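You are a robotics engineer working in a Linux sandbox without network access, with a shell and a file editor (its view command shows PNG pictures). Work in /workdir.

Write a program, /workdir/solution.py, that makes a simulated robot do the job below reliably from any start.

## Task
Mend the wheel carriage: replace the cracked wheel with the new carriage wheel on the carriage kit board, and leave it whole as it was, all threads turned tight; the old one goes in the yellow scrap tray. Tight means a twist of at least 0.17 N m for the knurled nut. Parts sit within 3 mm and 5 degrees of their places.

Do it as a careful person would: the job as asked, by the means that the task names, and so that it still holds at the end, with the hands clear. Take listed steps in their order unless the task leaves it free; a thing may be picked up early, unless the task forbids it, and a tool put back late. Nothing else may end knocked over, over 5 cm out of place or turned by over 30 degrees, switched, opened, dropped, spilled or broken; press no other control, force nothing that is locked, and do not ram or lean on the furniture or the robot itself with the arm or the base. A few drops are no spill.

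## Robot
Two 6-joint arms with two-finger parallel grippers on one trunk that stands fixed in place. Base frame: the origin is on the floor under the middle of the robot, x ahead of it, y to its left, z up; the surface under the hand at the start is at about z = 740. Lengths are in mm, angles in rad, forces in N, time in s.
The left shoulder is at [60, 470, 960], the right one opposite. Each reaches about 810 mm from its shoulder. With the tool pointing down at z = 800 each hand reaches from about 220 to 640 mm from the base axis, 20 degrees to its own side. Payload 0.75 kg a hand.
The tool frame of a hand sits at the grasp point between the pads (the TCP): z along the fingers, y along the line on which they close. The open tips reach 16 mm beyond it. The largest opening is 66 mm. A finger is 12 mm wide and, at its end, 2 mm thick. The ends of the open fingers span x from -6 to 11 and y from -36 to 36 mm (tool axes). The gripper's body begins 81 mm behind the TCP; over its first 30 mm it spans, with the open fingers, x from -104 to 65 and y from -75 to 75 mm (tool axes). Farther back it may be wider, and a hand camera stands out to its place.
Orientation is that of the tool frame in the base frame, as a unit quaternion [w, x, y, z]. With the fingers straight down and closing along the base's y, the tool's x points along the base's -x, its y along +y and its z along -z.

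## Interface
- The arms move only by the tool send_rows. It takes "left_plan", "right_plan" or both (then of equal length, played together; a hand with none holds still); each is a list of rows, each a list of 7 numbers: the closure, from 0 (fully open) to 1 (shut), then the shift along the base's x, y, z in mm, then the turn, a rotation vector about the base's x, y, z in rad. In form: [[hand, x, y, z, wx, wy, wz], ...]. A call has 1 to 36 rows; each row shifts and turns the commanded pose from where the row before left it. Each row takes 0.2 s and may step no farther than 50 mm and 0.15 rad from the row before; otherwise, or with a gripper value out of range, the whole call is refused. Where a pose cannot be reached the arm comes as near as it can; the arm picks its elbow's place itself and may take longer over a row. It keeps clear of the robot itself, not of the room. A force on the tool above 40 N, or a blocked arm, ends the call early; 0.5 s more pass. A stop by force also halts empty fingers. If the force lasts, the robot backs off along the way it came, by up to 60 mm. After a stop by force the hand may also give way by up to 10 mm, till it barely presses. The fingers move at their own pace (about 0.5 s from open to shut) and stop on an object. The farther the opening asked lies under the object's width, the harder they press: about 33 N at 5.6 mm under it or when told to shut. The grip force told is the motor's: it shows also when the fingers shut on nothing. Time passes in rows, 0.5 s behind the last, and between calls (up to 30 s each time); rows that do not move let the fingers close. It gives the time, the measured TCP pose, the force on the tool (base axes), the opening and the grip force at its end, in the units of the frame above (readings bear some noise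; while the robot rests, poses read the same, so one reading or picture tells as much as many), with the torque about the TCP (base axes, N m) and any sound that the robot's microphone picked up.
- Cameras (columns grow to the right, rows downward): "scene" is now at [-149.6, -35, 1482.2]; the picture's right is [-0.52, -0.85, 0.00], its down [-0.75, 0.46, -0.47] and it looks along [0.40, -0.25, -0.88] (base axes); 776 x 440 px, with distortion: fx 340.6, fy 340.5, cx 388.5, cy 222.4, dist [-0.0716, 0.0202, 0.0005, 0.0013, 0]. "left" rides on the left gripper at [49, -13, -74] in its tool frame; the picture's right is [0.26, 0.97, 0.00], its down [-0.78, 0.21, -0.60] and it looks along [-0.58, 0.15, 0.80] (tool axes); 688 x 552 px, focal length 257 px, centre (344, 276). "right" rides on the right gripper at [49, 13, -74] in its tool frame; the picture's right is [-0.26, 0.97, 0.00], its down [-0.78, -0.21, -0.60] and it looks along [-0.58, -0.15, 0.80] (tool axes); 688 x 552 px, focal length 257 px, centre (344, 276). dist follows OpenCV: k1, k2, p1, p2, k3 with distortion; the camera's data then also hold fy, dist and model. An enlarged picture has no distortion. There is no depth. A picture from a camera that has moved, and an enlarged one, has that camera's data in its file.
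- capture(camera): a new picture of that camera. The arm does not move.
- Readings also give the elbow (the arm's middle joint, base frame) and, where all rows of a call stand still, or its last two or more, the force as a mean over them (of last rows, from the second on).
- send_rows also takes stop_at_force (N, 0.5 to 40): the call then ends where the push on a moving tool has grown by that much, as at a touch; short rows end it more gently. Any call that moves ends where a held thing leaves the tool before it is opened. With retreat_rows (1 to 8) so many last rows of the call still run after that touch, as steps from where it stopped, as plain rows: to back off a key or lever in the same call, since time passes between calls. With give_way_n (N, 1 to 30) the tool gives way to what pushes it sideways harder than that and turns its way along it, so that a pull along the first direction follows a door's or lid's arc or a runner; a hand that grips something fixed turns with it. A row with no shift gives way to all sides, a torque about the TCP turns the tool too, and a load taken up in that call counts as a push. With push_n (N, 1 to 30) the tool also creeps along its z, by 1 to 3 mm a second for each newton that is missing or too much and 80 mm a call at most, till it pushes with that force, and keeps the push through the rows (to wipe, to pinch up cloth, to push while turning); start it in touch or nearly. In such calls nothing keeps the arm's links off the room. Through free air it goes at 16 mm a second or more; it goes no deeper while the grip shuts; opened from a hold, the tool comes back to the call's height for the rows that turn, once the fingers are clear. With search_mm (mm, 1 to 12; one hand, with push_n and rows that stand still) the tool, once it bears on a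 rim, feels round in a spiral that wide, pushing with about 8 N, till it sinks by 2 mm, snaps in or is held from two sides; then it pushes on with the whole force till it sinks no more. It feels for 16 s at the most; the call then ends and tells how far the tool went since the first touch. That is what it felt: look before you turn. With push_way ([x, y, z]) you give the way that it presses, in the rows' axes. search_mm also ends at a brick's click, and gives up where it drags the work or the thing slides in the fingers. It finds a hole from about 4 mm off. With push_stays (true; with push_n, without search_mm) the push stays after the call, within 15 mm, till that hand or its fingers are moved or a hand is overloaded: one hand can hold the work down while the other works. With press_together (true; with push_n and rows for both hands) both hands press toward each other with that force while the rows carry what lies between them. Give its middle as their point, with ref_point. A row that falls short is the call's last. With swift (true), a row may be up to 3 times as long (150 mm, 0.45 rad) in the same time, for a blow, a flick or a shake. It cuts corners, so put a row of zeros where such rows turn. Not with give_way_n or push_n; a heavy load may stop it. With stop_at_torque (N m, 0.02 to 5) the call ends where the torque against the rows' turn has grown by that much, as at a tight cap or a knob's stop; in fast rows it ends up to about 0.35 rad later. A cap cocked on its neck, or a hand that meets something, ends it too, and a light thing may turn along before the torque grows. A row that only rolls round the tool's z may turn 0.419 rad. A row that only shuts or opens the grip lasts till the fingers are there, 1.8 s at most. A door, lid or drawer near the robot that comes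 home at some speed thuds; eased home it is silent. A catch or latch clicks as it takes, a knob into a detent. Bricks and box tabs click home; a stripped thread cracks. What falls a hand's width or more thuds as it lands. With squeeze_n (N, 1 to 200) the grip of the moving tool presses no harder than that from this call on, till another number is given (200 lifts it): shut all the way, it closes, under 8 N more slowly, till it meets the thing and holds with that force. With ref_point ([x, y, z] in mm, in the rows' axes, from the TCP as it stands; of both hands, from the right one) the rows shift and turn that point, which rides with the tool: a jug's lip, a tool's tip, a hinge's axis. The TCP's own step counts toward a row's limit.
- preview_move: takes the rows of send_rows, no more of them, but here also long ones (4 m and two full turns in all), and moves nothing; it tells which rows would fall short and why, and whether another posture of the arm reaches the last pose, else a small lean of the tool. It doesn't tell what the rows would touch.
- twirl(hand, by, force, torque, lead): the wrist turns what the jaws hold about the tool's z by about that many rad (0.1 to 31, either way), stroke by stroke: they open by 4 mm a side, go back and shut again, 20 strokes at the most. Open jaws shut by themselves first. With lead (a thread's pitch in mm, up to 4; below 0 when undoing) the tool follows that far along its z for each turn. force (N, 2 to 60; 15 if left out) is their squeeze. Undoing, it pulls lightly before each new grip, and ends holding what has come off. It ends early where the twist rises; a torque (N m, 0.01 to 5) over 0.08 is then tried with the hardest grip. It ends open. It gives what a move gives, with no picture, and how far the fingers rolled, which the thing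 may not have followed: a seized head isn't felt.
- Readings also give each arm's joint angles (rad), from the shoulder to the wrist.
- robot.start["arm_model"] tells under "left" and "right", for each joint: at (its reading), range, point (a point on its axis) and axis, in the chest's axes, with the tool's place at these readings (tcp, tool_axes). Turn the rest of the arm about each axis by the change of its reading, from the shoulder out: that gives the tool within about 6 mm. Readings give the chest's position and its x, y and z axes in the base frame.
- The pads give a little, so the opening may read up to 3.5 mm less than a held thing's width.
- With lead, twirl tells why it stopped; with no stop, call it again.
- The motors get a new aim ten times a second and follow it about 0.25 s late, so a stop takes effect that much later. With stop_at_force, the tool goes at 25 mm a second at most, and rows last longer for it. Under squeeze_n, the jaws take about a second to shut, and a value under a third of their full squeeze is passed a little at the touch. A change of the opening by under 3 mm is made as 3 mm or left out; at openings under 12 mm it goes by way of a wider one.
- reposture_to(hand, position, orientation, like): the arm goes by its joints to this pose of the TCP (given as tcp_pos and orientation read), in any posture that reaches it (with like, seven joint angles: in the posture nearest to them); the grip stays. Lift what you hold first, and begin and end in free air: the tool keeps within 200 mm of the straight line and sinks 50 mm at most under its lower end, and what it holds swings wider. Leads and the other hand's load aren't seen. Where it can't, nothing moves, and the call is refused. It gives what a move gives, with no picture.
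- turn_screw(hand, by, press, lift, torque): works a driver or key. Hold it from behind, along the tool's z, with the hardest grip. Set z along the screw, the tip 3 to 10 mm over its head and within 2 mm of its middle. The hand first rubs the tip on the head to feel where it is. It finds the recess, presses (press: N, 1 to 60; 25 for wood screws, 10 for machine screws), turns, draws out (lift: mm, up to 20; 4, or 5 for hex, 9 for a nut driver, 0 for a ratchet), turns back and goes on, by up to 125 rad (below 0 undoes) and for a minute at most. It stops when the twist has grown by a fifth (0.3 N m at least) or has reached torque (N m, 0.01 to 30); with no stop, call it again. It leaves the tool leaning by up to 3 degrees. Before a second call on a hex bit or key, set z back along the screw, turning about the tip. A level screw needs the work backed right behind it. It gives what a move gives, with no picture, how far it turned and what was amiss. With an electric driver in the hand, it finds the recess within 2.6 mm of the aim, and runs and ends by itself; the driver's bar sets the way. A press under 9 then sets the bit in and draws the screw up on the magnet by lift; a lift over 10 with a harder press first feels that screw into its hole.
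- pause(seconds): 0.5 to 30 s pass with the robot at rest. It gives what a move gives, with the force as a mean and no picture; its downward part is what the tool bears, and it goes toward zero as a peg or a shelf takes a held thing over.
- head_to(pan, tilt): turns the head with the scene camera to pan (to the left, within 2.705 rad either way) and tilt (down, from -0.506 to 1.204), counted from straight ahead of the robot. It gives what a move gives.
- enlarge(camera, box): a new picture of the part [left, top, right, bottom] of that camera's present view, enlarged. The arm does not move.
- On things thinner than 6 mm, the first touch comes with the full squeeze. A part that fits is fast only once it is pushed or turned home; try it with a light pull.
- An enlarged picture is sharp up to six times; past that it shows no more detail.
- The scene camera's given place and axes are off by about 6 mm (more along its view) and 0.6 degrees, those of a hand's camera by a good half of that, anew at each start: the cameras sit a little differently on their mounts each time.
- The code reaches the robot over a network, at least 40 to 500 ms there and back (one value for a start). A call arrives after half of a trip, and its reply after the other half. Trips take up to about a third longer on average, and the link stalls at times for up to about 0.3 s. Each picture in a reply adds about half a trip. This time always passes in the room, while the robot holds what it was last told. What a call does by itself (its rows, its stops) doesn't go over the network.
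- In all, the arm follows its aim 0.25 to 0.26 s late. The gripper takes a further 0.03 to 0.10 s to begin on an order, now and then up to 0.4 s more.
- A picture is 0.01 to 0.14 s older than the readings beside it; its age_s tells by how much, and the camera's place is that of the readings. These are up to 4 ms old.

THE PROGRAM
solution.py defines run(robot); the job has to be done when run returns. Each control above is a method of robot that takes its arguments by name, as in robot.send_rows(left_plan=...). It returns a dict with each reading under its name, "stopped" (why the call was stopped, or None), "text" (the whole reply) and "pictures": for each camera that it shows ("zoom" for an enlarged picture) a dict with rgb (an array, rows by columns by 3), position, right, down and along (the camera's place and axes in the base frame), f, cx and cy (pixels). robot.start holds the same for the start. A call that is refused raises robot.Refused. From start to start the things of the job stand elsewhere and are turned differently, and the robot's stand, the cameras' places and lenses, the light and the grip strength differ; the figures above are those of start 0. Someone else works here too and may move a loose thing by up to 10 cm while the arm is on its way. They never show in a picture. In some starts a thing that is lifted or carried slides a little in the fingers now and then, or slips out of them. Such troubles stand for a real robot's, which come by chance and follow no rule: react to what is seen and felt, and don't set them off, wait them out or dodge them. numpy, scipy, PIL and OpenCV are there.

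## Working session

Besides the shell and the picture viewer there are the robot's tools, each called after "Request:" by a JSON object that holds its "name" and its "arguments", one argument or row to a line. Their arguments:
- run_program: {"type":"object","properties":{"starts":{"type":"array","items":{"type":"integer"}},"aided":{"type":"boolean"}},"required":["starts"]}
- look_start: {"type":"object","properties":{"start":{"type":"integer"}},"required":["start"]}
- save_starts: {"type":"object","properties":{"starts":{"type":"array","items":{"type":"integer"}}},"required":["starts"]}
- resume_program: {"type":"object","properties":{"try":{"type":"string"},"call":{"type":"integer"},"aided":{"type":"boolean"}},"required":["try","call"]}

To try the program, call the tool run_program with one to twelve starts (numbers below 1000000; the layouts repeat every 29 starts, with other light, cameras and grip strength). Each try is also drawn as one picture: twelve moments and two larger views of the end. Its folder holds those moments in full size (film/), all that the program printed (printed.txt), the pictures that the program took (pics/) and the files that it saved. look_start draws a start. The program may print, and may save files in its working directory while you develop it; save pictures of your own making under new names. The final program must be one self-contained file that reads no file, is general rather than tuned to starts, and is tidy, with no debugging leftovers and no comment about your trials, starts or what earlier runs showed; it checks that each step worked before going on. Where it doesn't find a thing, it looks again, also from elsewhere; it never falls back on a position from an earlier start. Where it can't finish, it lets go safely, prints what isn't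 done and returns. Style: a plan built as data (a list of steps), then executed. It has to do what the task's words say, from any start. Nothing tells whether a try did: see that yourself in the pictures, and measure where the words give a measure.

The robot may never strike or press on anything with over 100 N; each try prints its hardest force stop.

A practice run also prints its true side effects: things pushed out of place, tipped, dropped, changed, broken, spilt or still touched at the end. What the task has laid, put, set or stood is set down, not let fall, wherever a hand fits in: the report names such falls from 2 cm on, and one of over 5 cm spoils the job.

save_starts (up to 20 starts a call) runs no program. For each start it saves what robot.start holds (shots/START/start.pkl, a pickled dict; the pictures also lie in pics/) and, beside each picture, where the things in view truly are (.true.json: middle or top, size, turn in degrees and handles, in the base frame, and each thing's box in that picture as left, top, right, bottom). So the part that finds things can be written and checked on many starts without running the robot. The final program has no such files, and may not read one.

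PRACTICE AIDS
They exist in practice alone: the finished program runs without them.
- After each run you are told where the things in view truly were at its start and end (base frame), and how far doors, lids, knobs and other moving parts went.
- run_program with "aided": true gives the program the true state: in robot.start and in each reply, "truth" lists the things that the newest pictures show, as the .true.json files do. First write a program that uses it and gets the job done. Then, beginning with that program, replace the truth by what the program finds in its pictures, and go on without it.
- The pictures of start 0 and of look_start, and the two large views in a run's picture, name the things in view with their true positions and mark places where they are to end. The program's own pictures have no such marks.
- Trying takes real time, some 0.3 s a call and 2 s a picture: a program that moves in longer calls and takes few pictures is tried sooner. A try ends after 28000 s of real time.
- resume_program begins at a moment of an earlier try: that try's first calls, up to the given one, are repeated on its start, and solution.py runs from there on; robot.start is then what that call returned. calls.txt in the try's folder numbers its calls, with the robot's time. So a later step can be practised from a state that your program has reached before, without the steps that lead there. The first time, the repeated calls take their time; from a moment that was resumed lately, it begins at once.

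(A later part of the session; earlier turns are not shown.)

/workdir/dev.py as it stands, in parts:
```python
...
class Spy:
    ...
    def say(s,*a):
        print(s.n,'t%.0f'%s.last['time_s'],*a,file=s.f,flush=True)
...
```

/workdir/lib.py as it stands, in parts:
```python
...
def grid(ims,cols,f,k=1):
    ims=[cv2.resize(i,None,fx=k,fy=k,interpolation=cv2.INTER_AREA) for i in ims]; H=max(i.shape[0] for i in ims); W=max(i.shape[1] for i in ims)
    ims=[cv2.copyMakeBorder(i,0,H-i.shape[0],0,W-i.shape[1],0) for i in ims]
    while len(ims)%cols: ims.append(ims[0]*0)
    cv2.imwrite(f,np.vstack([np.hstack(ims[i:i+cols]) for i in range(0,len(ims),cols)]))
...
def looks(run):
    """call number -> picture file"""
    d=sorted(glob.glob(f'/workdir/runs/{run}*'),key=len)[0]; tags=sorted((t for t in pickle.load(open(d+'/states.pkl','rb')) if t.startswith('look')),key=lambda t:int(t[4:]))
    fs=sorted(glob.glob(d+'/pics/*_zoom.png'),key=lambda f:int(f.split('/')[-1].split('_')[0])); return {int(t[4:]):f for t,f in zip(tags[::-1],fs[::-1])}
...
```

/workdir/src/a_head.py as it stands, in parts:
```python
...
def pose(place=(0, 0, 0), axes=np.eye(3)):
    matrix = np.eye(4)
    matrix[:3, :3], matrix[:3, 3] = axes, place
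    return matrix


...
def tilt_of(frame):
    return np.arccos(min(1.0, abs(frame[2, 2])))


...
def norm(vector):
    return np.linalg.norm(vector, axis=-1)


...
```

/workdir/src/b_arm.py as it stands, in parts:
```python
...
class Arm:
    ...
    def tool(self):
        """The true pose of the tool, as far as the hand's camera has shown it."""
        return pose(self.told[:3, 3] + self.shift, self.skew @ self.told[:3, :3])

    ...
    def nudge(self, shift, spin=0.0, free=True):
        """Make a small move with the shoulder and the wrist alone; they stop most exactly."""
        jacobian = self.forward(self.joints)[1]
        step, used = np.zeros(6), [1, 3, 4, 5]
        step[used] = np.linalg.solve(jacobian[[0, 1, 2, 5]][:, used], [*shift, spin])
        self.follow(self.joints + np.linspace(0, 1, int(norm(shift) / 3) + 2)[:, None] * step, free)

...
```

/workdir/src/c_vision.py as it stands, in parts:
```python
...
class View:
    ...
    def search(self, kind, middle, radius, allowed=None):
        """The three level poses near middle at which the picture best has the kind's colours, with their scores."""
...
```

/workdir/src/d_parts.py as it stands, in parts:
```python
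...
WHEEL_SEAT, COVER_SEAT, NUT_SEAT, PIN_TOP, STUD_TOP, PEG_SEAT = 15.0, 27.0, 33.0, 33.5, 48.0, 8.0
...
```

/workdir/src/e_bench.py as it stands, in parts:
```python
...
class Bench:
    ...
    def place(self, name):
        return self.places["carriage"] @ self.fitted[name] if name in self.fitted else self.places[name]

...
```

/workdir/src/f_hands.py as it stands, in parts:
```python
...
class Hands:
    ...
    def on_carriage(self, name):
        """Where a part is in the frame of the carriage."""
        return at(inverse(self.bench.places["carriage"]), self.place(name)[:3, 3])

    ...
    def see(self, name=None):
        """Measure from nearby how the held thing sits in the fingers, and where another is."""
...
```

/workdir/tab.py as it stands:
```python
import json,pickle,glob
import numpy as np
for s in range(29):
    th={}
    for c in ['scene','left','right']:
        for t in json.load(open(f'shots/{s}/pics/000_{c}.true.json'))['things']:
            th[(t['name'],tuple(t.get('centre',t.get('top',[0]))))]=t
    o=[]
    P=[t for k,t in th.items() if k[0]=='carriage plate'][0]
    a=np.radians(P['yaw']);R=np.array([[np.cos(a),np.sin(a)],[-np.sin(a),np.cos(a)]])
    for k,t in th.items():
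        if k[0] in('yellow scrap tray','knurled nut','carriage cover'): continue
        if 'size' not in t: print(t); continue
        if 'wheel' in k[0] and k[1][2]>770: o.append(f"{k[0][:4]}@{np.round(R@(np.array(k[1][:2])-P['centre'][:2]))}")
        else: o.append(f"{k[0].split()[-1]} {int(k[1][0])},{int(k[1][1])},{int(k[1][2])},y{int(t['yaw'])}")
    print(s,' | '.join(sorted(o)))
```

```bash
cd /workdir; cat src/g_job.py dev.py mk.py ed.py lib.py sh.sh lg.py
```

```text
# ---------------------------------------------------------------- the job

STROKE, NUT_FREE = 2.85, 39.0
HANDLES = [(*stud, 0) for stud in STUDS]


class Job(Hands):
    def draw_near(self):
        """Choose the arm for the work and move the carriage to where it reaches both nuts with ease."""
        bench = self.bench
        self.use(self.nearest("carriage"))
        self.home = bench.places["carriage"]
        able = [arm for arm in self.arms if arm is self.arm or arm.span(self.home[:3, 3]) < FULL_REACH]
        spots = {arm: bench.free_spot("carriage", self.home, [arm], EASY_REACH, HANDLES) for arm in able}
        self.worker = min(able, key=lambda arm: spots[arm][0] + 50 * (arm is not self.nearest("new wheel")))
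        self.use(self.worker)
        self.robot.say('worker', self.worker.side, spots[self.worker][0], self.home[:3, 3], spots[self.worker][1][:3, 3])
        if spots[self.worker][0] > 15:
            self.take("carriage")
            self.put(spots[self.worker][1])

    def set_aside(self):
        name, aside = self.held, pose((0, np.sign(self.arm.shoulder[1]) * 60, 0))
        turns = (0, -0.4, 0.4, -0.8, 0.8) if oblong(name) else (0,)
        self.put(self.bench.free_spot(name, aside @ self.place(name), [self.arm], EASY_REACH + 10, turns=turns)[1])

    def stroke(self, way, push, **options):
        """Turn the held nut as far as the wrist goes, pressing the carriage on the board so that it stays."""
        self.arm.press(push)
        self.robot.say('pressed', self.arm.force)
        stopped = self.arm.roll(way * STROKE, **options)["stopped"]
        self.robot.say('rolled', self.arm.joints[5], self.arm.force, self.arm.torque)
        self.arm.press(0)
        return stopped

    def regrip(self, way):
        name = self.held
        self.release()
        self.arm.roll(-way * STROKE)
        self.centre_on(name, -way * STROKE)
        self.robot.say(self.robot.tr('plate', 'nut'))

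    def take_off_nut(self, name):
        arm = self.worker
        self.use(arm)
        self.close_in(name, STROKE)
        for stroke in range(14):
            self.pinch(name)
            self.stroke(-1, 3)
            if stroke >= 6:
                arm.nudge(np.array([0, 0, 7.0]), free=False)
                self.see("carriage")
                if self.on_carriage(name)[2] > NUT_FREE + 2.5:
                    break
            self.regrip(-1)
        else:
            raise Trouble(f"the {name} does not come off")
        self.lift()
        self.set_aside()

    def take_off_cover(self):
        self.use(self.worker)
        self.take("cover")
        self.set_aside()

    def pass_to(self, arm):
        """Get the held wheel into that arm's fingers, by way of the board."""
        name = self.held
        if arm is not self.arm:
            self.put(self.bench.free_spot(name, self.place(name), self.arms, FULL_REACH - 8)[1])
            self.use(arm)
            self.take(name)

    def arm_for(self, name, reach):
        return self.worker if self.worker.span(self.place(name)[:3, 3]) < reach else self.nearest(name)

    def scrap_wheel(self):
        name, bench = "cracked wheel", self.bench
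        self.use(self.worker)
        self.take(name)
        self.pass_to(self.arm_for("tray", FULL_REACH + 70))

        def floor():
            tray = bench.places["tray"][:3, 3]
            return pose(tray + (self.arm.shoulder - tray) * [1, 1, 0] * 8 / self.arm.span(tray) + [0, 0, TRAY_FLOOR])

        self.find("tray", lambda: self.hand_for(raised(floor(), 36)))
        self.put(floor())

    def fit_wheel(self):
        name = "new wheel"
        self.use(self.arm_for(name, FULL_REACH))
        self.take(name)
        self.pass_to(self.worker)
        self.slip_on(WHEEL_SEAT)
        self.leave()

    def leave(self):
        name = self.held
        self.release()
        self.arm.nudge(np.array([0, 0, 22.0]))
        self.see(name)

    def put_on_cover(self):
        self.use(self.worker)
        self.take("cover")
        self.slip_on(COVER_SEAT)
        self.release()
        self.bench.fitted["cover"] = pose(self.bench.seats["cover"])
        self.arm.nudge(np.array([0, 0, 22.0]))
        self.see("cover")

    def put_on_nut(self, name):
        arm = self.worker
        self.use(arm)
        self.take(name)
        self.slip_on(NUT_FREE, -STROKE)
        for stroke in range(12):
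            stopped = self.stroke(1, 3, stop_at_torque=0.1)
            self.regrip(1)
            if stopped and self.on_carriage(name)[2] < NUT_SEAT + 1.8:
                return
            self.pinch(name)
        raise Trouble(f"the {name} does not run down")


PLAN = [("survey the board", Job.survey),
        ("bring the carriage within reach", Job.draw_near),
        ("take off the first nut", Job.take_off_nut, "first nut"),
        ("take off the second nut", Job.take_off_nut, "second nut"),
        ("take off the cover", Job.take_off_cover),
        ("put the cracked wheel in the scrap tray", Job.scrap_wheel),
        ("fit the new wheel", Job.fit_wheel),
        ("put the cover back", Job.put_on_cover),
        ("put the first nut back", Job.put_on_nut, "first nut"),
        ("put the second nut back", Job.put_on_nut, "second nut")]


import pickle, time, base64, traceback
np.set_printoptions(precision=2,suppress=True,linewidth=220)
class Spy:
    def __init__(s,robot,n=0):
        s._r=robot; s.start=robot.start; s.Refused=robot.Refused; s.log=[]; s.n=n; s.last=robot.start; s.things=[]; s.f=open('dev.txt','w'); s.note(robot.start); s.job=None
    def note(s,r):
        if 'truth' in r: s.things=r['truth']
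    def tr(s,*names): return ' '.join('%s%s y%s t%s'%(t['name'][-9:],[int(x) for x in t['centre']],t.get('yaw'),t.get('tilt')) for t in s.things if 'centre' in t and any(n in t['name'] for n in names))
    def say(s,*a):
        print(s.n,'t%.0f'%s.last['time_s'],*a,file=s.f,flush=True)
    def __getattr__(s,name):
        def call(**k):
            if name=='enlarge' and s.job: s.keep('look%03d'%(s.n+1))
            r=getattr(s._r,name)(**k); s.n+=1; s.note(r)
            if 'left_tcp_pos' in r: s.last=r
            e={a:b for a,b in r.items() if a!='pictures'}; e.update(call=name,n=s.n,args=k); s.log.append(e)
            keys=('time_s','left_','right_','left joints','right joints','chest','head')
            x=' | '.join(l for l in r['text'].split('\n') if l.strip() and not l.startswith(keys))
            if x and name not in('enlarge','capture'): s.say('   TXT',name,x[:400])
            return r
        return call
    def keep(s,tag):
        j=s.job; idx=lambda v:('ARM',j.arms.index(v)) if isinstance(v,Arm) else v
        st={'n':s.n,'job':{k:idx(v) for k,v in vars(j).items() if k not in('robot','arms','bench')},'bench':vars(j.bench),'arms':[{k:v for k,v in vars(a).items() if k!='robot'} for a in j.arms]}
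        s.__dict__.setdefault('states',{})[tag]=pickle.dumps(st)
    def save(s): pickle.dump(s.log,open('log.pkl','wb')); pickle.dump(s.__dict__.get('states',{}),open('states.pkl','wb'))
def revive(blob,robot):
    st=pickle.loads(blob); j=object.__new__(Job); j.robot=robot; j.bench=Bench(); vars(j.bench).update(st['bench']); j.arms=[]
    for d in st['arms']:
        a=object.__new__(Arm); vars(a).update(d); a.robot=robot; j.arms.append(a)
    for k,v in st['job'].items(): setattr(j,k,j.arms[v[1]] if isinstance(v,tuple) and v[:1]==('ARM',) else v)
    return j,st['n']
STATE=None; FIRST=0; LAST=99
def extra(job): pass
def run(robot):
    robot=Spy(robot)
    if STATE: job,robot.n=revive(base64.b64decode(STATE),robot)
    else: job=Job(robot)
    robot.job=job
    try:
        for i,(title,action,*args) in list(enumerate(PLAN))[FIRST:LAST]:
            robot.keep('step%d'%i); robot.say('=== step',i,title); action(job,*args)
        robot.keep('end'); robot.say('=== end'); extra(job)
    except Exception: robot.say('EXC',traceback.format_exc()[-700:]); print('EXC',traceback.format_exc()[-200:])
    finally: robot.save()
# python3 mk.py [extra.py] [run tag [first [last]]]
import sys,glob,pickle,base64
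a=sys.argv[1:]; s=''.join(open(f).read() for f in sorted(glob.glob('src/*.py')))+open('dev.py').read()
while a and a[0].endswith('.py'): s+=open(a.pop(0)).read()
if a:
    d=sorted(glob.glob('runs/'+a[0]+'*'),key=len)[0]; b=pickle.load(open(d+'/states.pkl','rb'))[a[1]]
    first=int(a[2]) if len(a)>2 else int(a[1][4:]); s+='\nSTATE=%r; FIRST=%d; LAST=%d\n'%(base64.b64encode(b),first,int(a[3]) if len(a)>3 else 99); print(d,'resume at call',pickle.loads(b)['n'])
open('solution.py','w').write(s); compile(s,'s','exec')
def sub(f,a,b):
    s=open(f).read(); assert a in s,(f,a); open(f,'w').write(s.replace(a,b))
def between(f,a,b,new):
    s=open(f).read(); i=s.index(a); j=s.index(b,i) if b else len(s); open(f,'w').write(s[:i]+new+s[j:])
A,B,C,D,E,F,G=['/workdir/src/'+x for x in('a_head.py','b_arm.py','c_vision.py','d_parts.py','e_bench.py','f_hands.py','g_job.py')]
import glob,json,pickle,time
for f in sorted(glob.glob('/workdir/src/*.py')): exec(compile(open(f).read(),f,'exec'))
np.set_printoptions(precision=2,suppress=True,linewidth=220)
def pic(f):
    p=json.load(open(f[:-4]+'.json')); p['rgb']=cv2.imread(f)[...,::-1].copy(); return p
def camera_of(p): return pose(p['position'],turn(turn_of(np.array([p['right'],p['down'],p['along']]).T)))
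def draw(view,frame,shapes,im=None):
    if im is None: im=np.clip(view.image[...,::-1],0,255).astype(np.uint8).copy()
    m=view.match(frame,shapes,3)
    if len(m):
        uv=view.pixels(at(frame,m[:,:3])); r=((uv-m[:,5:7])*m[:,3:5]).sum(1)
        for u,e,w in zip(uv,r,m[:,7]): cv2.circle(im,tuple(np.round(u).astype(int)),1,(0,255,0) if abs(e)<1.5 and w>.2 else (255,0,255),-1)
    return im
def grid(ims,cols,f,k=1):
    ims=[cv2.resize(i,None,fx=k,fy=k,interpolation=cv2.INTER_AREA) for i in ims]; H=max(i.shape[0] for i in ims); W=max(i.shape[1] for i in ims)
    ims=[cv2.copyMakeBorder(i,0,H-i.shape[0],0,W-i.shape[1],0) for i in ims]
    while len(ims)%cols: ims.append(ims[0]*0)
    cv2.imwrite(f,np.vstack([np.hstack(ims[i:i+cols]) for i in range(0,len(ims),cols)]))
def truth(s,name,k=0):
    for c in('scene','right','left'):
        t=[t for t in json.load(open(f'/workdir/shots/{s%29}/pics/000_{c}.true.json'))['things'] if t['name']==name and 'centre' in t and (name!='carriage wheel' or t['centre'][2]<769)]
        if t: return t[k]
def state(run,tag):
    d=sorted(glob.glob(f'/workdir/runs/{run}*'),key=len)[0]; st=pickle.loads(pickle.load(open(d+'/states.pkl','rb'))[tag]); j=object.__new__(Job); j.bench=Bench(); vars(j.bench).update(st['bench']); j.arms=[]
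    for x in st['arms']:
        a=object.__new__(Arm); vars(a).update(x); j.arms.append(a)
    for k,v in st['job'].items(): setattr(j,k,j.arms[v[1]] if isinstance(v,tuple) and v[:1]==('ARM',) else v)
    return j
def looks(run):
    """call number -> picture file"""
    d=sorted(glob.glob(f'/workdir/runs/{run}*'),key=len)[0]; tags=sorted((t for t in pickle.load(open(d+'/states.pkl','rb')) if t.startswith('look')),key=lambda t:int(t[4:]))
    fs=sorted(glob.glob(d+'/pics/*_zoom.png'),key=lambda f:int(f.split('/')[-1].split('_')[0])); return {int(t[4:]):f for t,f in zip(tags[::-1],fs[::-1])}
class Fake:
    def __init__(s,f): s.f=f
    def enlarge(s,**k): return {'pictures':{'zoom':pic(s.f)}}
    def say(s,*a): print(*a)
def at_look(run,n):
    j=state(run,'look%03d'%n); j.robot=Fake(looks(run)[n]); return j
#!/bin/bash
# sh.sh run from to [width] : shortened dev.txt between call numbers
d=$(ls -d runs/$1* | awk '{print length, $0}' | sort -n | head -1 | cut -d' ' -f2)
awk -v a=${2:-0} -v b=${3:-99999} '$1+0>=a && $1+0<=b && $2 ~ /^t/' $d/dev.txt | grep -E "${5:-.}" | sed 's/first nut/n1/g; s/second nut/n2/g; s/carriage/C/g; s/cracked wheel/ow/g; s/new wheel/nw/g; s/urled nut/N/g; s/age plate/P/g; s/  */ /g; s/\[ /[/g; s/ \]/]/g; s/ t[0-9]* / /' | cut -c1-${4:-200}
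import sys,glob,pickle,numpy as np
np.set_printoptions(precision=2,suppress=True,linewidth=220)
d=sorted(glob.glob(f'runs/{sys.argv[1]}*'),key=len)[0]; side=sys.argv[2]
for e in pickle.load(open(d+'/log.pkl','rb')):
    if int(sys.argv[3])<=e['n']<=int(sys.argv[4]):
        if e['call']=='enlarge':
            print(e['n'],'   ',[(t['name'][-5:],[int(x) for x in t['centre']],t['yaw'],t['tilt']) for t in e.get('truth',[]) if 'centre' in t and any(k in t['name'] for k in sys.argv[5:])]); continue
        g=lambda k:e[side+'_'+k]; rows=np.array(e['args'].get(side+'_plan',[[0]*7]))
        print(e['n'],len(rows),'d',rows[:,1:4].sum(0).round(1),'w%.2f'%rows[:,6].sum(),g('tcp_pos'),'F',g('wrist_force'),'T',g('torque')[2],'gap',g('finger_gap'),'roll',g('joint angles')[6])
```

```bash
cd /workdir; ls runs | tail -20
```

```text
014_start15
014_start17
014_start19
014_start7
015_start26
016_start0
016_start13
016_start16
016_start19
017_start13
018_start13
019_start13
020_start0
020_start1
020_start16
020_start17
021_start0
021_start1
021_start16
021_start17
```

```bash
cd /workdir; ./sh.sh 021_start0 150 999 220
```

```text
150 pinch n2 22.7 [-0.7 0. 19.45]
151 pressed [-4.8 -4.4 4.6]
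152 rolled -2.834834509937491 [-0.9 -0.8 8.2] [-0.2 0.13 -0.11]
156 see C 0.96/307 [-0.14 0.39 0.23] [-0.8 0.2 -0.3] n2 0.89/85 [-0.21 -0.12 -0.01] [0. -0. -0.3] local [47.96 -0.24 37.86]
156 P[407, -52, 776] y-51.0 t0 N[342, -102, 759] y-105.0 t0 N[437, -89, 796] y124.0 t0
157 pinch n2 23.0 [-0.96 0. 19.4]
158 pressed [-0.9 -1.4 6.1]
159 rolled -2.841537913197231 [-5.4 -5.9 5.9] [-0.07 -0.16 -0.08]
163 see C 0.96/297 [-1.35 -1.16 -0.29] [-1.1 0.5 -0.] n2 0.84/78 [-0.31 -0.01 0.37] [0. -0. 1.8] local [47.81 -0.26 38.93]
164 P[407, -52, 776] y-51.0 t0 N[342, -102, 759] y-105.0 t0 N[437, -89, 797] y89.0 t0
165 pinch n2 23.0 [0.25 0. 19.12]
166 pressed [-1.3 -1.8 6.7]
167 rolled -2.840707687664279 [-3. -3. 8.] [0.01 -0.04 -0.08]
170 see n2 0.93/65 [0.42 0.23 -0.47] [0.1 -0. 0.3] C 1.00/294 [2.19 2.19 -0.1] [-0.2 0.2 0.2] local [46.9 0.63 48.02]
172 see n2 0.90/63 [0.06 0.02 0.04] [0.1 -0.1 0.2]
174 see n2 0.93/66 [-0.49 -0.21 0.8] [0.1 -0. 0.3]
176 put n2 [-0.02 0.25 0.32] [0. -1. -0.6]
179 see n2 0.99/85 [0.09 -0.62 0.36] [-0. -0. -0.2]
179 === step 4 take off the cover
182 pick C 0.91 [0.89 0.89 1. 1.] 362 [407.18 -53.51 751.69] moved [-1.17 -1.94 1.] yaw -51.3
186 see C 0.99/323 [0.95 0.15 0.33] [-1. -0.4 0.1] local [0. 0. 27.]
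190 see C 0.98/310 [-0.11 0.19 -0.11] [-1. -0.2 0.1] local [0. 0. 27.]
191 pinch cover 13.2 [0.6 0. 24.77]
193 see cover 0.98/228 [-0.09 -0.04 -0.15] [0.1 -0.1 0.1]
195 see cover 0.96/221 [0.07 0.05 -0.24] [0.5 -0.4 0.]
197 put cover [-0.36 0.81 0.4] [-0.4 0.4 -0.2]
200 see cover 1.00/264 [-0.22 -0.39 -0.23] [-0.5 -0.1 -0.2]
200 === step 5 put the ow in the scrap tray
203 pick C 0.84 [0.62 0.61 1. 1.] 312 [406.91 -53.93 751.67] moved [-1.11 -0.76 -0.23] yaw -51.2
207 see C 0.87/268 [0.58 0.64 0.14] [-0.5 0.1 0.2] local [0. -19. 15.]
209 see C 0.85/289 [0.32 0.91 0.08] [-0.3 -0. 0.] local [0. -19. 15.]
210 pinch ow 22.4 [0.22 0. 16.92]
212 see ow 0.64/62 [0.09 0.06 0.52] [0.2 -0.5 0.1]
215 pick tray 0.62 [1. 1. 1. 1.] 203 [367.87 -298.89 751.97] moved [5.95 -3.44 -0.03] yaw 55.5
217 see ow 0.73/71 [0.14 0.05 -0.17] [0.1 -0.2 0.2]
219 put ow [-1.62 0.09 -0.49] [0. -1.2 0.]
222 see ow 0.42/45 [1.5 0.46 1.57] [-0. -0. 1.1]
222 === step 6 fit the nw
225 pick nw 0.60 [1. 1.] 76 [378.48 -207.68 759.8] moved [6.06 -3.73 -0.2] yaw -0.3
228 see nw 0.69/75 [-0.14 0.28 -0.08] [-0. 0. 0.5]
232 see nw 0.63/80 [-0.07 -0.06 0.42] [-0.1 0.2 -0.6]
233 pinch nw 22.7 [-0.71 0. 16.83]
235 see nw 0.71/72 [-0.36 -0.37 0.41] [-0.4 0.8 -0.]
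238 pick C 0.61 [0.71 0.71 0.96 0.96] 161 [406.86 -53.57 751.7] moved [-0.96 -1.19 -0.2] yaw -51.2
242 see nw 0.64/65 [-0.12 -0.09 0.19] [-0.1 0.2 -0.1] C 0.95/190 [0.26 -0. -0.19] [-0.3 0.1 0.1] local [-0.53 -19.33 37.79]
242 miss [0.58 -0.21 -1.29] -0.00
244 lowered [-0.68 -19.05 16.19] [-3.1 -3.7 -0.3]
245 see nw 0.52/53 [0.07 0.04 -0.21] [-0.2 0.1 0.1] C 0.97/198 [-0.04 0.3 0.12] [-0.2 0. -0.] local [-0.4 -19.1 15.89]
248 see C 0.96/213 [-0.02 0.04 -0.05] [-0.2 0.1 0.1] nw 0.73/82 [-0.08 0.42 -0.19] [-0. 0. -0.6] local [-0.37 -18.8 15.7]
248 === step 7 put the cover back
251 pick cover 0.97 [0.86 0.86 1. 1.] 244 [472.37 -257.26 751.81] moved [-0.98 -0.57 0.05] yaw -51.6
254 see cover 1.00/249 [0.22 1.05 0.24] [0.1 0.2 0.1]
257 see cover 1.00/246 [0.67 0.39 -0.32] [0.1 0.2 0.1]
258 pinch cover 13.2 [0.07 0. 24.33]
260 see cover 0.96/219 [-0.15 -0.12 0.22] [0.3 -0.2 0.2]
263 pick C 0.42 [0.5 0.48 0.36 0.37] 174 [396.92 -37.21 748.55] moved [-10.14 16.02 -3.04] yaw 128.9
263 EXC ~~~~~~^^^^^^^^^^^
```

```bash
cd /workdir; ./sh.sh 021_start16 0 999 200 | tail -9; n=$(./sh.sh 021_start16 0 999 200 | grep lowered | head -1 | cut -d' ' -f1); python3 lg.py 021_start16 right $((n-6)) $((n+1)) wheel | cut -c1-230; python3 lg.py 021_start16 left $((n-6)) $((n+1)) | cut -c1-200 | head -3
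```

```text
220 miss [0.7 1.12 0.94] -0.00
222 see nw 0.80/83 [0. 0.01 -0.] [0. -0. -0.] C 0.89/189 [0.06 0.11 0.05] [0.2 -0.2 -0.2] local [0.7 -19.27 36.02]
222 miss [0.14 0.73 0.49] -0.00
224 see nw 0.80/83 [0. -0. 0.] [0. 0. 0.] C 0.90/192 [-0.06 -0.01 -0.06] [0.2 -0.2 0.] local [0.6 -19.2 36.07]
224 miss [0.09 0.63 0.43] -0.00
226 lowered [-3.35 -16.85 28.33] [-6.9 -8. 19.2]
227 see FAILED nw 0.19/19 [0.33 -0.75 -0.78] [-0. -0. -0.3]
227 EXC say('=== step',i,title); action(job,*args)
<run_path>.Trouble: the nw is not where it should be
220     [('wheel', [349, -102, 772], -80.0, 0), ('wheel', [356, -141, 772], -80.0, 0), ('wheel', [317, -129, 791], -71.0, 1), ('wheel', [479, -242, 761], -104.0, 0)]
221 5 d [ 0.1 -0.1  0.2] w-0.00 [317.9, -126.8, 801.5] F [0.8, 0.9, 0.9] T -0.02 gap 22.7 roll -0.019
222     [('wheel', [349, -102, 772], -80.0, 0), ('wheel', [356, -141, 772], -80.0, 0), ('wheel', [318, -129, 791], -70.0, 1), ('wheel', [479, -242, 761], -104.0, 0)]
223 5 d [0.  0.3 0.3] w0.00 [317.9, -126.7, 801.5] F [0.3, 2.0, -1.1] T -0.02 gap 22.7 roll -0.019
224     [('wheel', [349, -102, 772], -80.0, 0), ('wheel', [356, -141, 772], -80.0, 0), ('wheel', [318, -129, 791], -70.0, 1), ('wheel', [479, -242, 761], -104.0, 0)]
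225 12 d [ -0.1  -0.5 -23.2] w-0.00 [319.2, -123.3, 794.7] F [-6.8, -7.4, 19.5] T -0.03 gap 22.3 roll -0.019
226 10 d [1.5 3.6 0.1] w0.00 [319.5, -122.5, 793.8] F [-6.9, -8.0, 19.2] T 0.04 gap 22.3 roll -0.019
227     [('wheel', [349, -102, 772], -80.0, 0), ('wheel', [356, -141, 772], -80.0, 0), ('wheel', [318, -126, 787], -61.0, 40), ('wheel', [479, -242, 761], -104.0, 0)]
220     []
221 1 d [0 0 0] w0.00 [248.2, 400.7, 997.0] F [1.3, 0.2, 0.6] T 0.01 gap 65.9 roll 0.353
222     []
```

```bash
cd /workdir; d=runs/021_start1; awk '$2 ~ /^t/' $d/dev.txt | tail -16 | cut -c1-230; ls $d $d/film
```

```text
60 t104 pinch first nut 23.0 [-1.33  0.   19.27]
61 t106 pressed [-0.9 -1.1  8.9]
62 t109 rolled -2.837408911252399 [-4.7  3.2  8.1] [ 0.06 -0.09 -0.09]
66 t115 see carriage 0.95/345 [ 0.53 -0.07 -0.02] [-0.1  0.2 -0. ] first nut 0.82/80 [-0.13  0.04 -0.3 ] [-0.  -0.   0.9] local [-47.99  -0.14  38.7 ]
67 t117 age plate[435, 78, 776] y-114.0 t0 urled nut[455, 122, 797] y43.0 t0 urled nut[416, 34, 792] y-114.0 t0
68 t118 pinch first nut 23.0 [-1.58  0.   19.06]
69 t119 pressed [ 1.5 -3.   8.5]
70 t122 rolled -2.842866116517833 [-1.6  0.5  7.3] [ 0.06  0.06 -0.08]
73 t126 see first nut 0.93/67 [-0.7   0.58 -1.13] [-0.4 -0.   0.1] carriage 0.98/355 [ 0.24 -0.55 -0.19] [ 0.1 -0.1 -0.1] local [-48.78  -1.47  41.4 ]
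76 t130 see carriage 0.92/337 [-0.48  0.63  0.31] [-0.1  0.2  0.3] first nut 0.84/80 [ 0.04 -0.09 -1.79] [-0.  -0.  -0.4] local [-47.94   0.07  39.61]
77 t132 age plate[435, 78, 776] y-113.0 t0 urled nut[454, 122, 798] y8.0 t0 urled nut[416, 34, 792] y-113.0 t0
78 t134 pinch first nut 22.8 [-0.08  0.   20.36]
79 t135 pressed [-0.3  0.9  8.1]
80 t137    TXT send_rows stopped in row 5 (left hand): the held thing left the tool; the commanded pose is now the measured one
80 t137 EXC .py", line 924, in take_off_nut
<run_path>.Trouble: the left arm was stopped: stopped in row 5 (left hand): the held thing left the tool; the commanded pose is now the measured one
runs/021_start1:
calls.txt
dev.txt
film
film.png
log.pkl
pics
printed.txt
solution.py
states.pkl

runs/021_start1/film:
00_0s.png
01_11s.png
02_24s.png
03_38s.png
04_52s.png
05_63s.png
06_70s.png
07_82s.png
08_96s.png
09_109s.png
10_122s.png
11_137s.png
```

```bash
cd /workdir; python3 lg.py 021_start1 left 66 80 nut plate | cut -c1-230; python3 - <<'E'
from lib import *
L=looks('021_start1'); print(list(L)[-4:])
ims=[cv2.imread(L[n]) for n in list(L)[-3:]]
L=looks('021_start16'); ims+=[cv2.imread(L[n]) for n in list(L)[-2:]]
L=looks('021_start0'); ims+=[cv2.imread(L[n]) for n in list(L)[-2:-1]]
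grid(ims,3,'v/a.png',0.7)
E
```

```text
66     [('plate', [435, 78, 776], -114.0, 0), ('d nut', [455, 122, 797], 43.0, 0), ('d nut', [416, 34, 792], -114.0, 0)]
67 5 d [-0.4  0.9 -0.4] w0.01 [455.9, 121.7, 811.6] F [3.6, -1.6, -0.8] T -0.01 gap 34.9 roll -2.845
68 1 d [0. 0. 0.] w0.00 [456.1, 122.0, 811.4] F [6.4, -6.6, 2.2] T -0.05 gap 23.0 roll -2.845
69 2 d [ -1.9   2.3 -12.4] w-0.00 [456.1, 122.0, 811.3] F [1.5, -3.0, 8.5] T -0.05 gap 23.0 roll -2.843
70 14 d [ 0.  0. -0.] w5.68 [455.5, 121.0, 811.5] F [-1.6, 0.5, 7.3] T -0.08 gap 23.0 roll 2.841
71 2 d [ 2.6 -3.8 12.6] w-0.01 [455.3, 121.3, 811.7] F [-2.5, 2.3, -0.7] T 0.12 gap 23.0 roll 2.848
72 7 d [-0.4  0.5  7.2] w0.01 [455.3, 121.4, 815.5] F [3.7, -2.6, -2.6] T 0.01 gap 23.0 roll 2.848
73     [('plate', [435, 78, 776], -114.0, 0), ('d nut', [454, 122, 802], 8.0, 0), ('d nut', [416, 34, 792], -113.0, 0)]
74 1 d [0. 0. 0.] w0.00 [454.8, 122.0, 815.7] F [2.4, -2.0, -0.7] T -0.08 gap 34.9 roll 2.85
75 14 d [-0. -0.  0.] w-5.69 [454.8, 121.9, 816.9] F [-3.3, 2.7, -1.0] T 0.07 gap 34.9 roll -2.84
76     [('plate', [435, 78, 776], -113.0, 0), ('d nut', [454, 122, 798], 8.0, 0), ('d nut', [416, 34, 792], -113.0, 0)]
77 6 d [-0.6  1.1 -6.3] w0.01 [454.5, 122.8, 813.9] F [-2.4, 2.3, 0.0] T -0.08 gap 34.9 roll -2.84
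78 1 d [0. 0. 0.] w0.00 [455.4, 122.2, 813.8] F [-2.5, 2.9, -0.3] T -0.07 gap 22.8 roll -2.84
79 2 d [ -2.3   2.5 -11.5] w-0.00 [455.4, 122.2, 813.6] F [-0.3, 0.9, 8.1] T 0.05 gap 22.8 roll -2.84
80 14 d [ 0.  0. -0.] w5.68 [466.8, 134.6, 812.0] F [4.0, -3.1, 1.1] T 0.02 gap 0.0 roll -0.963
[10, 8, 6, 4]
```

View /workdir/v/a.png

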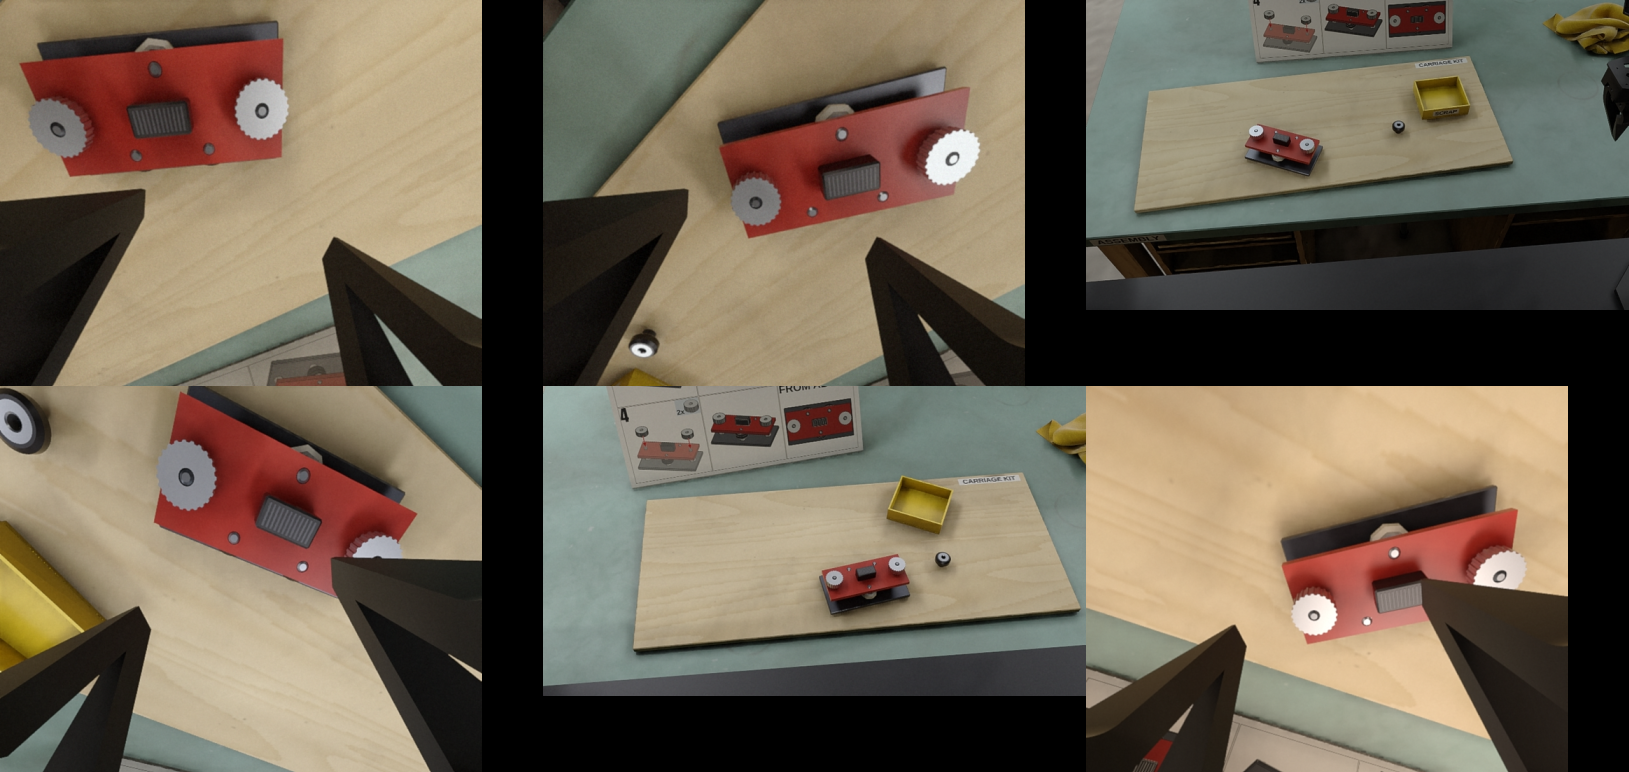

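```bash
cd /workdir
cat > e30.py <<'E'

def extra(job):
    arm,bench,name=job.arm,job.bench,job.held; say=job.robot.say
    def target(z,off): return (bench.places["carriage"] @ pose(np.r_[bench.seats[name][:2], z]))[:3,3]+arm.tool[:3,:3]@[*off,0]
    def offset(): return (arm.tool[:3,:3].T@(job.place(name)[:3,3]-target(job.on_carriage(name)[2],(0,0))))[:2]
    for off in [(0,0),(0,.8),(0,-.8),(.8,0),(-.8,0),(0,1.5),(0,-1.5),(1.5,0),(-1.5,0),(0,2.2),(2.2,0),(-2.2,0)]:
        for k in range(4):
            job.see('carriage'); miss=target(PIN_TOP+2.5,off)-job.place(name)[:3,3]
            if norm(miss[:2])<0.6 and abs(miss[2])<1.2: break
            arm.nudge(miss)
        o0,z0=offset(),job.on_carriage(name)[2]
        arm.nudge(np.array([0,0,PIN_TOP-4-z0]),free=False); o1,z1=offset(),job.on_carriage(name)[2]; f=arm.force
        job.see('carriage')
        say('TRIAL',off,k,'before',o0,'%.1f'%z0,'after',o1,'%.1f'%z1,f,'seen',offset(),'%.1f'%job.on_carriage(name)[2],'tilt %.1f'%np.degrees(tilt_of(job.place(name))))
        arm.nudge(np.array([0,0,PIN_TOP+3.5-job.on_carriage(name)[2]]),free=False)
E
python3 mk.py e30.py 021_start0 look242 99
```

```text
runs/021_start0 resume at call 241
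```

Request:
{"name": "resume_program", "arguments": {
  "try": "021_start0",
  "call": 241,
  "aided": true
}}

```text
start 0: the program ran to its end; ended at 593 s after 107 calls; force stops 0; side effects: vc wheel is still touched; picture: runs/022_start0/film.png
truly, at the start (base frame, mm): carriage plate middle [438.0, -22.0, 776.0], turned -51.0 degrees; carriage wheel middle [378.0, -207.0, 766.0], turned -88.0 degrees; carriage cover middle [438.0, -22.0, 789.0], turned -51.0 degrees; knurled nut middle [408.0, 16.0, 792.0], turned -51.0 degrees; knurled nut middle [468.0, -59.0, 792.0], turned -51.0 degrees; cracked wheel middle [423.0, -34.0, 772.0], turned -51.0 degrees; yellow scrap tray top [368.0, -298.0, 756.0], turned -124.0 degrees; scrap tray middle [368.0, -298.0, 765.0], turned -124.0 degrees; carriage kit board middle [412.0, -65.0, 752.0], turned -88.0 degrees
truly, at the end (base frame, mm): carriage plate middle [406.0, -52.0, 776.0], turned -50.0 degrees; carriage wheel middle [407.0, -26.0, 772.0], turned -51.0 degrees; carriage wheel middle [432.0, -56.0, 772.0], turned -51.0 degrees; carriage wheel middle [395.0, -61.0, 792.0], turned -74.0 degrees; carriage cover middle [473.0, -256.0, 762.0], turned -51.0 degrees; knurled nut middle [342.0, -102.0, 759.0], turned -105.0 degrees; knurled nut middle [451.0, -158.0, 759.0], turned -109.0 degrees; cracked wheel middle [359.0, -302.0, 761.0], turned -73.0 degrees; yellow scrap tray top [368.0, -298.0, 756.0], turned -124.0 degrees; carriage kit board middle [412.0, -65.0, 752.0], turned -88.0 degrees; scrap tray middle [368.0, -298.0, 765.0], turned -124.0 degrees; leaflet middle [725.0, 0.0, 873.0], turned -90.0 degrees
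```

```bash
cd /workdir; ./sh.sh 022_start0 0 999 220 TRIAL
```

```text
246 TRIAL (0, 0) 1 before [0.38 -0.05] 36.4 after [-0.12 0.36] 33.3 [-1.8 -2.3 1.6] seen [-0.1 0.28] 33.3 tilt 2.1
257 TRIAL (0, 0.8) 3 before [-1.7 1.15] 36.5 after [-4.15 1.72] 35.1 [2.8 4.8 4.8] seen [-4.22 1.66] 35.2 tilt 1.3
267 TRIAL (0, -0.8) 3 before [0.45 -0.76] 36.7 after [0.72 0.13] 30.4 [-2.7 -3.6 -0.4] seen [0.53 -0.14] 30.2 tilt 2.5
277 TRIAL (0.8, 0) 3 before [0.61 0.12] 37.0 after [0.01 0.3] 30.8 [3.2 4.5 0.3] seen [-0.02 0.3] 30.7 tilt 2.2
283 TRIAL (-0.8, 0) 1 before [-1.07 0.15] 36.5 after [-0.9 0.39] 34.2 [-2.8 -2.2 3.5] seen [-0.94 0.5] 34.3 tilt 1.9
294 TRIAL (0, 1.5) 3 before [0.58 1.56] 36.6 after [-0.04 0.51] 33.8 [-1.1 -1.1 3.1] seen [-0.07 0.41] 33.3 tilt 2.8
304 TRIAL (0, -1.5) 3 before [0.21 -1.53] 36.3 after [-1.91 -2.26] 34.8 [-3.9 -4. 1.2] seen [-1.61 -1.95] 34.9 tilt 2.5
315 TRIAL (1.5, 0) 3 before [0.88 -0.11] 35.6 after [0.06 -0.42] 33.9 [-3.2 -3.7 -0.2] seen [0.42 -0.27] 33.7 tilt 3.0
321 TRIAL (-1.5, 0) 1 before [-1.84 0.09] 36.3 after [-3.83 0.35] 35.2 [-0.5 -1.2 3.3] seen [-4.98 0.02] 35.1 tilt 2.0
329 TRIAL (0, 2.2) 2 before [0.11 1.79] 35.7 after [-0.72 1.13] 34.4 [-1.3 -2.3 0.5] seen [-0.65 1.26] 34.3 tilt 3.2
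339 TRIAL (2.2, 0) 3 before [2.08 -0.24] 36.1 after [0.48 0.11] 29.4 [1.2 2.4 -0.3] seen [0.3 -0.12] 29.5 tilt 3.6
347 TRIAL (-2.2, 0) 2 before [-2.46 -0.14] 36.1 after [-3.58 0.03] 35.0 [-1.1 -2.2 3.1] seen [-3.69 0.02] 35.1 tilt 2.6
```

```bash
cd /workdir; grep -h "pick " runs/02[01]*/dev.txt runs/01[6-9]*/dev.txt | python3 -c "
import sys,re
for l in sys.stdin:
    m=re.search(r'moved \[([^\]]*)\]',l)
    if m:
        v=[float(x) for x in m.group(1).split()]
        if (v[0]**2+v[1]**2)**.5>16: print(l[:170].rstrip())
" | head; grep -h TXT runs/0*/dev.txt | cut -d' ' -f3- | sed 's/[0-9.]\+/N/g' | sort | uniq -c | sort -rn | head -12 | cut -c1-260; python3 tab.py | cut -c1-200
```

```text
263 t495 pick carriage 0.42 [0.5  0.48 0.36 0.37] 174 [396.92 -37.21 748.55] moved [-10.14  16.02  -3.04] yaw 128.9
190 t325 pick tray 0.55 [0.83 0.83 0.83 0.83] 147 [ 484.18 -238.45  752.82] moved [ 15.8  -13.82   0.82] yaw 63.6
      2    TXT send_rows stopped in row N (left hand): the held thing left the tool; the commanded pose is now the measured one
0 board 412,-65,752,y-88 | crac@[ -0. -19.] | plate 438,-22,776,y-51 | tray 368,-298,765,y-124 | wheel 378,-207,766,y-88
1 board 501,10,752,y-86 | crac@[  1. -18.] | plate 435,79,776,y-114 | tray 536,-224,765,y-86 | wheel 470,-133,766,y-86
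2 board 402,-8,752,y-88 | crac@[  1. -19.] | plate 373,9,776,y-110 | tray 352,-234,765,y-62 | wheel 366,-149,766,y-88
3 board 414,-31,752,y-90 | crac@[  0. -18.] | leaflet 676,-143,873,y-90 | plate 426,53,776,y-79 | tray 283,-137,765,y-80 | wheel 374,-171,766,y-90
4 board 454,-89,752,y-87 | crac@[  0. -19.] | plate 391,8,776,y-97 | tray 342,-153,765,y-90 | wheel 423,-231,766,y-87
5 board 454,-48,752,y-90 | crac@[  0. -20.] | leaflet 738,-108,873,y-90 | plate 465,54,776,y-105 | tray 538,-92,765,y48 | wheel 413,-188,766,y-90
6 board 409,-50,752,y-90 | crac@[  0. -19.] | leaflet 676,-145,873,y-89 | plate 463,82,776,y-116 | tray 454,-213,765,y-98 | wheel 369,-190,766,y-90
7 board 412,-22,752,y-93 | crac@[ -0. -20.] | leaflet 709,-150,873,y-94 | plate 465,-54,776,y-59 | tray 304,-29,765,y-30 | wheel 366,-160,766,y-93
8 board 405,-17,752,y-86 | carr@[-20.  18.] | crac@[ -0. -19.] | leaflet 723,-77,873,y-95 | plate 373,-61,776,y-46 | tray 353,-248,765,y-14 | wheel 374,-160,766,y-86
9 board 390,-81,752,y-91 | crac@[  0. -18.] | leaflet 694,32,873,y-84 | plate 442,41,776,y-97 | tray 428,-216,765,y-122 | wheel 347,-220,766,y-91
{'name': 'microfibre cloth', 'centre': [605.0, -609.0, 762.0], 'corners': [[700.0, -624.0, 744.0], [665.0, -501.0, 741.0], [553.0, -566.0, 750.0], [566.0, -686.0, 741.0]], 'top_z': 798.0, 'own_corners
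10 board 412,-100,752,y-88 | crac@[ -0. -18.] | leaflet 704,52,873,y-91 | plate 486,-191,776,y-92 | tray 341,-122,765,y120 | wheel 377,-242,766,y-88
11 board 408,-35,752,y-91 | carr@[-20.  18.] | carr@[20. 18.] | crac@[  1. -19.] | leaflet 704,-132,873,y-84 | plate 391,81,776,y-46 | tray 414,-92,765,y64 | wheel 365,-175,766,y-91
{'name': 'microfibre cloth', 'centre': [605.0, -609.0, 762.0], 'corners': [[700.0, -624.0, 744.0], [665.0, -502.0, 741.0], [553.0, -566.0, 750.0], [566.0, -686.0, 741.0]], 'top_z': 798.0, 'own_corners
12 board 406,-53,752,y-91 | crac@[  0. -20.] | leaflet 706,-29,873,y-90 | plate 462,-64,776,y-76 | tray 328,-274,765,y23 | wheel 362,-192,766,y-91
13 board 433,-52,752,y-94 | carr@[-20.  18.] | carr@[20. 18.] | crac@[  0. -19.] | plate 473,60,776,y-48 | tray 327,-69,765,y147 | wheel 383,-189,766,y-94
14 board 416,-46,752,y-90 | crac@[  1. -19.] | plate 469,57,776,y-92 | tray 286,-167,765,y86 | wheel 377,-186,766,y-90
15 board 395,2,752,y-85 | crac@[  0. -19.] | plate 416,91,776,y-116 | tray 446,-82,765,y-49 | wheel 367,-141,766,y-85
{'name': 'microfibre cloth', 'centre': [605.0, -609.0, 762.0], 'corners': [[700.0, -624.0, 744.0], [665.0, -501.0, 741.0], [553.0, -566.0, 750.0], [566.0, -686.0, 741.0]], 'top_z': 798.0, 'own_corners
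16 board 406,-111,752,y-89 | carr@[-20.  18.] | carr@[19. 18.] | crac@[ -0. -19.] | leaflet 701,57,873,y-82 | plate 335,-125,776,y-80 | tray 482,-238,765,y64 | wheel 369,-252,766,y-89
17 board 484,-50,752,y-90 | crac@[  0. -19.] | plate 407,-53,776,y-91 | tray 576,-6,765,y-4 | wheel 443,-189,766,y-90
18 board 433,-66,752,y-86 | crac@[  1. -19.] | plate 463,75,776,y-110 | tray 344,-46,765,y-90 | wheel 402,-209,766,y-86
19 board 489,-79,752,y-86 | crac@[  0. -20.] | plate 465,-57,776,y-105 | tray 476,-292,765,y-84 | wheel 458,-222,766,y-86
20 board 407,-52,752,y-87 | crac@[ -0. -18.] | plate 412,6,776,y-48 | tray 504,-129,765,y-114 | wheel 374,-194,766,y-87
21 board 375,-85,752,y-91 | carr@[-20.  17.] | carr@[20. 18.] | crac@[  0. -19.] | leaflet 669,-65,873,y-80 | plate 420,-6,776,y-146 | tray 324,-308,765,y-111 | wheel 332,-224,766,y-91
22 board 407,-66,752,y-89 | crac@[  0. -19.] | plate 413,-24,776,y-103 | tray 484,-165,765,y74 | wheel 368,-206,766,y-89
23 board 417,-73,752,y-91 | crac@[ -0. -19.] | plate 436,-18,776,y-147 | tray 472,-217,765,y-1 | wheel 375,-212,766,y-91
24 board 436,-48,752,y-88 | crac@[ -1. -19.] | plate 367,-11,776,y-65 | tray 535,-126,765,y135 | wheel 401,-190,766,y-88
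25 board 450,-21,752,y-91 | crac@[  1. -19.] | plate 379,45,776,y-86 | tray 512,-112,765,y148 | wheel 406,-160,766,y-91
26 board 390,-34,752,y-86 | crac@[ -0. -19.] | plate 376,-31,776,y-90 | tray 477,-155,765,y-87 | wheel 359,-176,766,y-86
27 board 414,-44,752,y-89 | crac@[ -0. -18.] | plate 463,62,776,y-45 | tray 429,-95,765,y23 | wheel 377,-184,766,y-89
28 board 398,-10,752,y-88 | carr@[-20.  18.] | carr@[20. 18.] | crac@[  0. -19.] | plate 389,-55,776,y-123 | tray 425,-244,765,y-88 | wheel 362,-151,766,y-88
```

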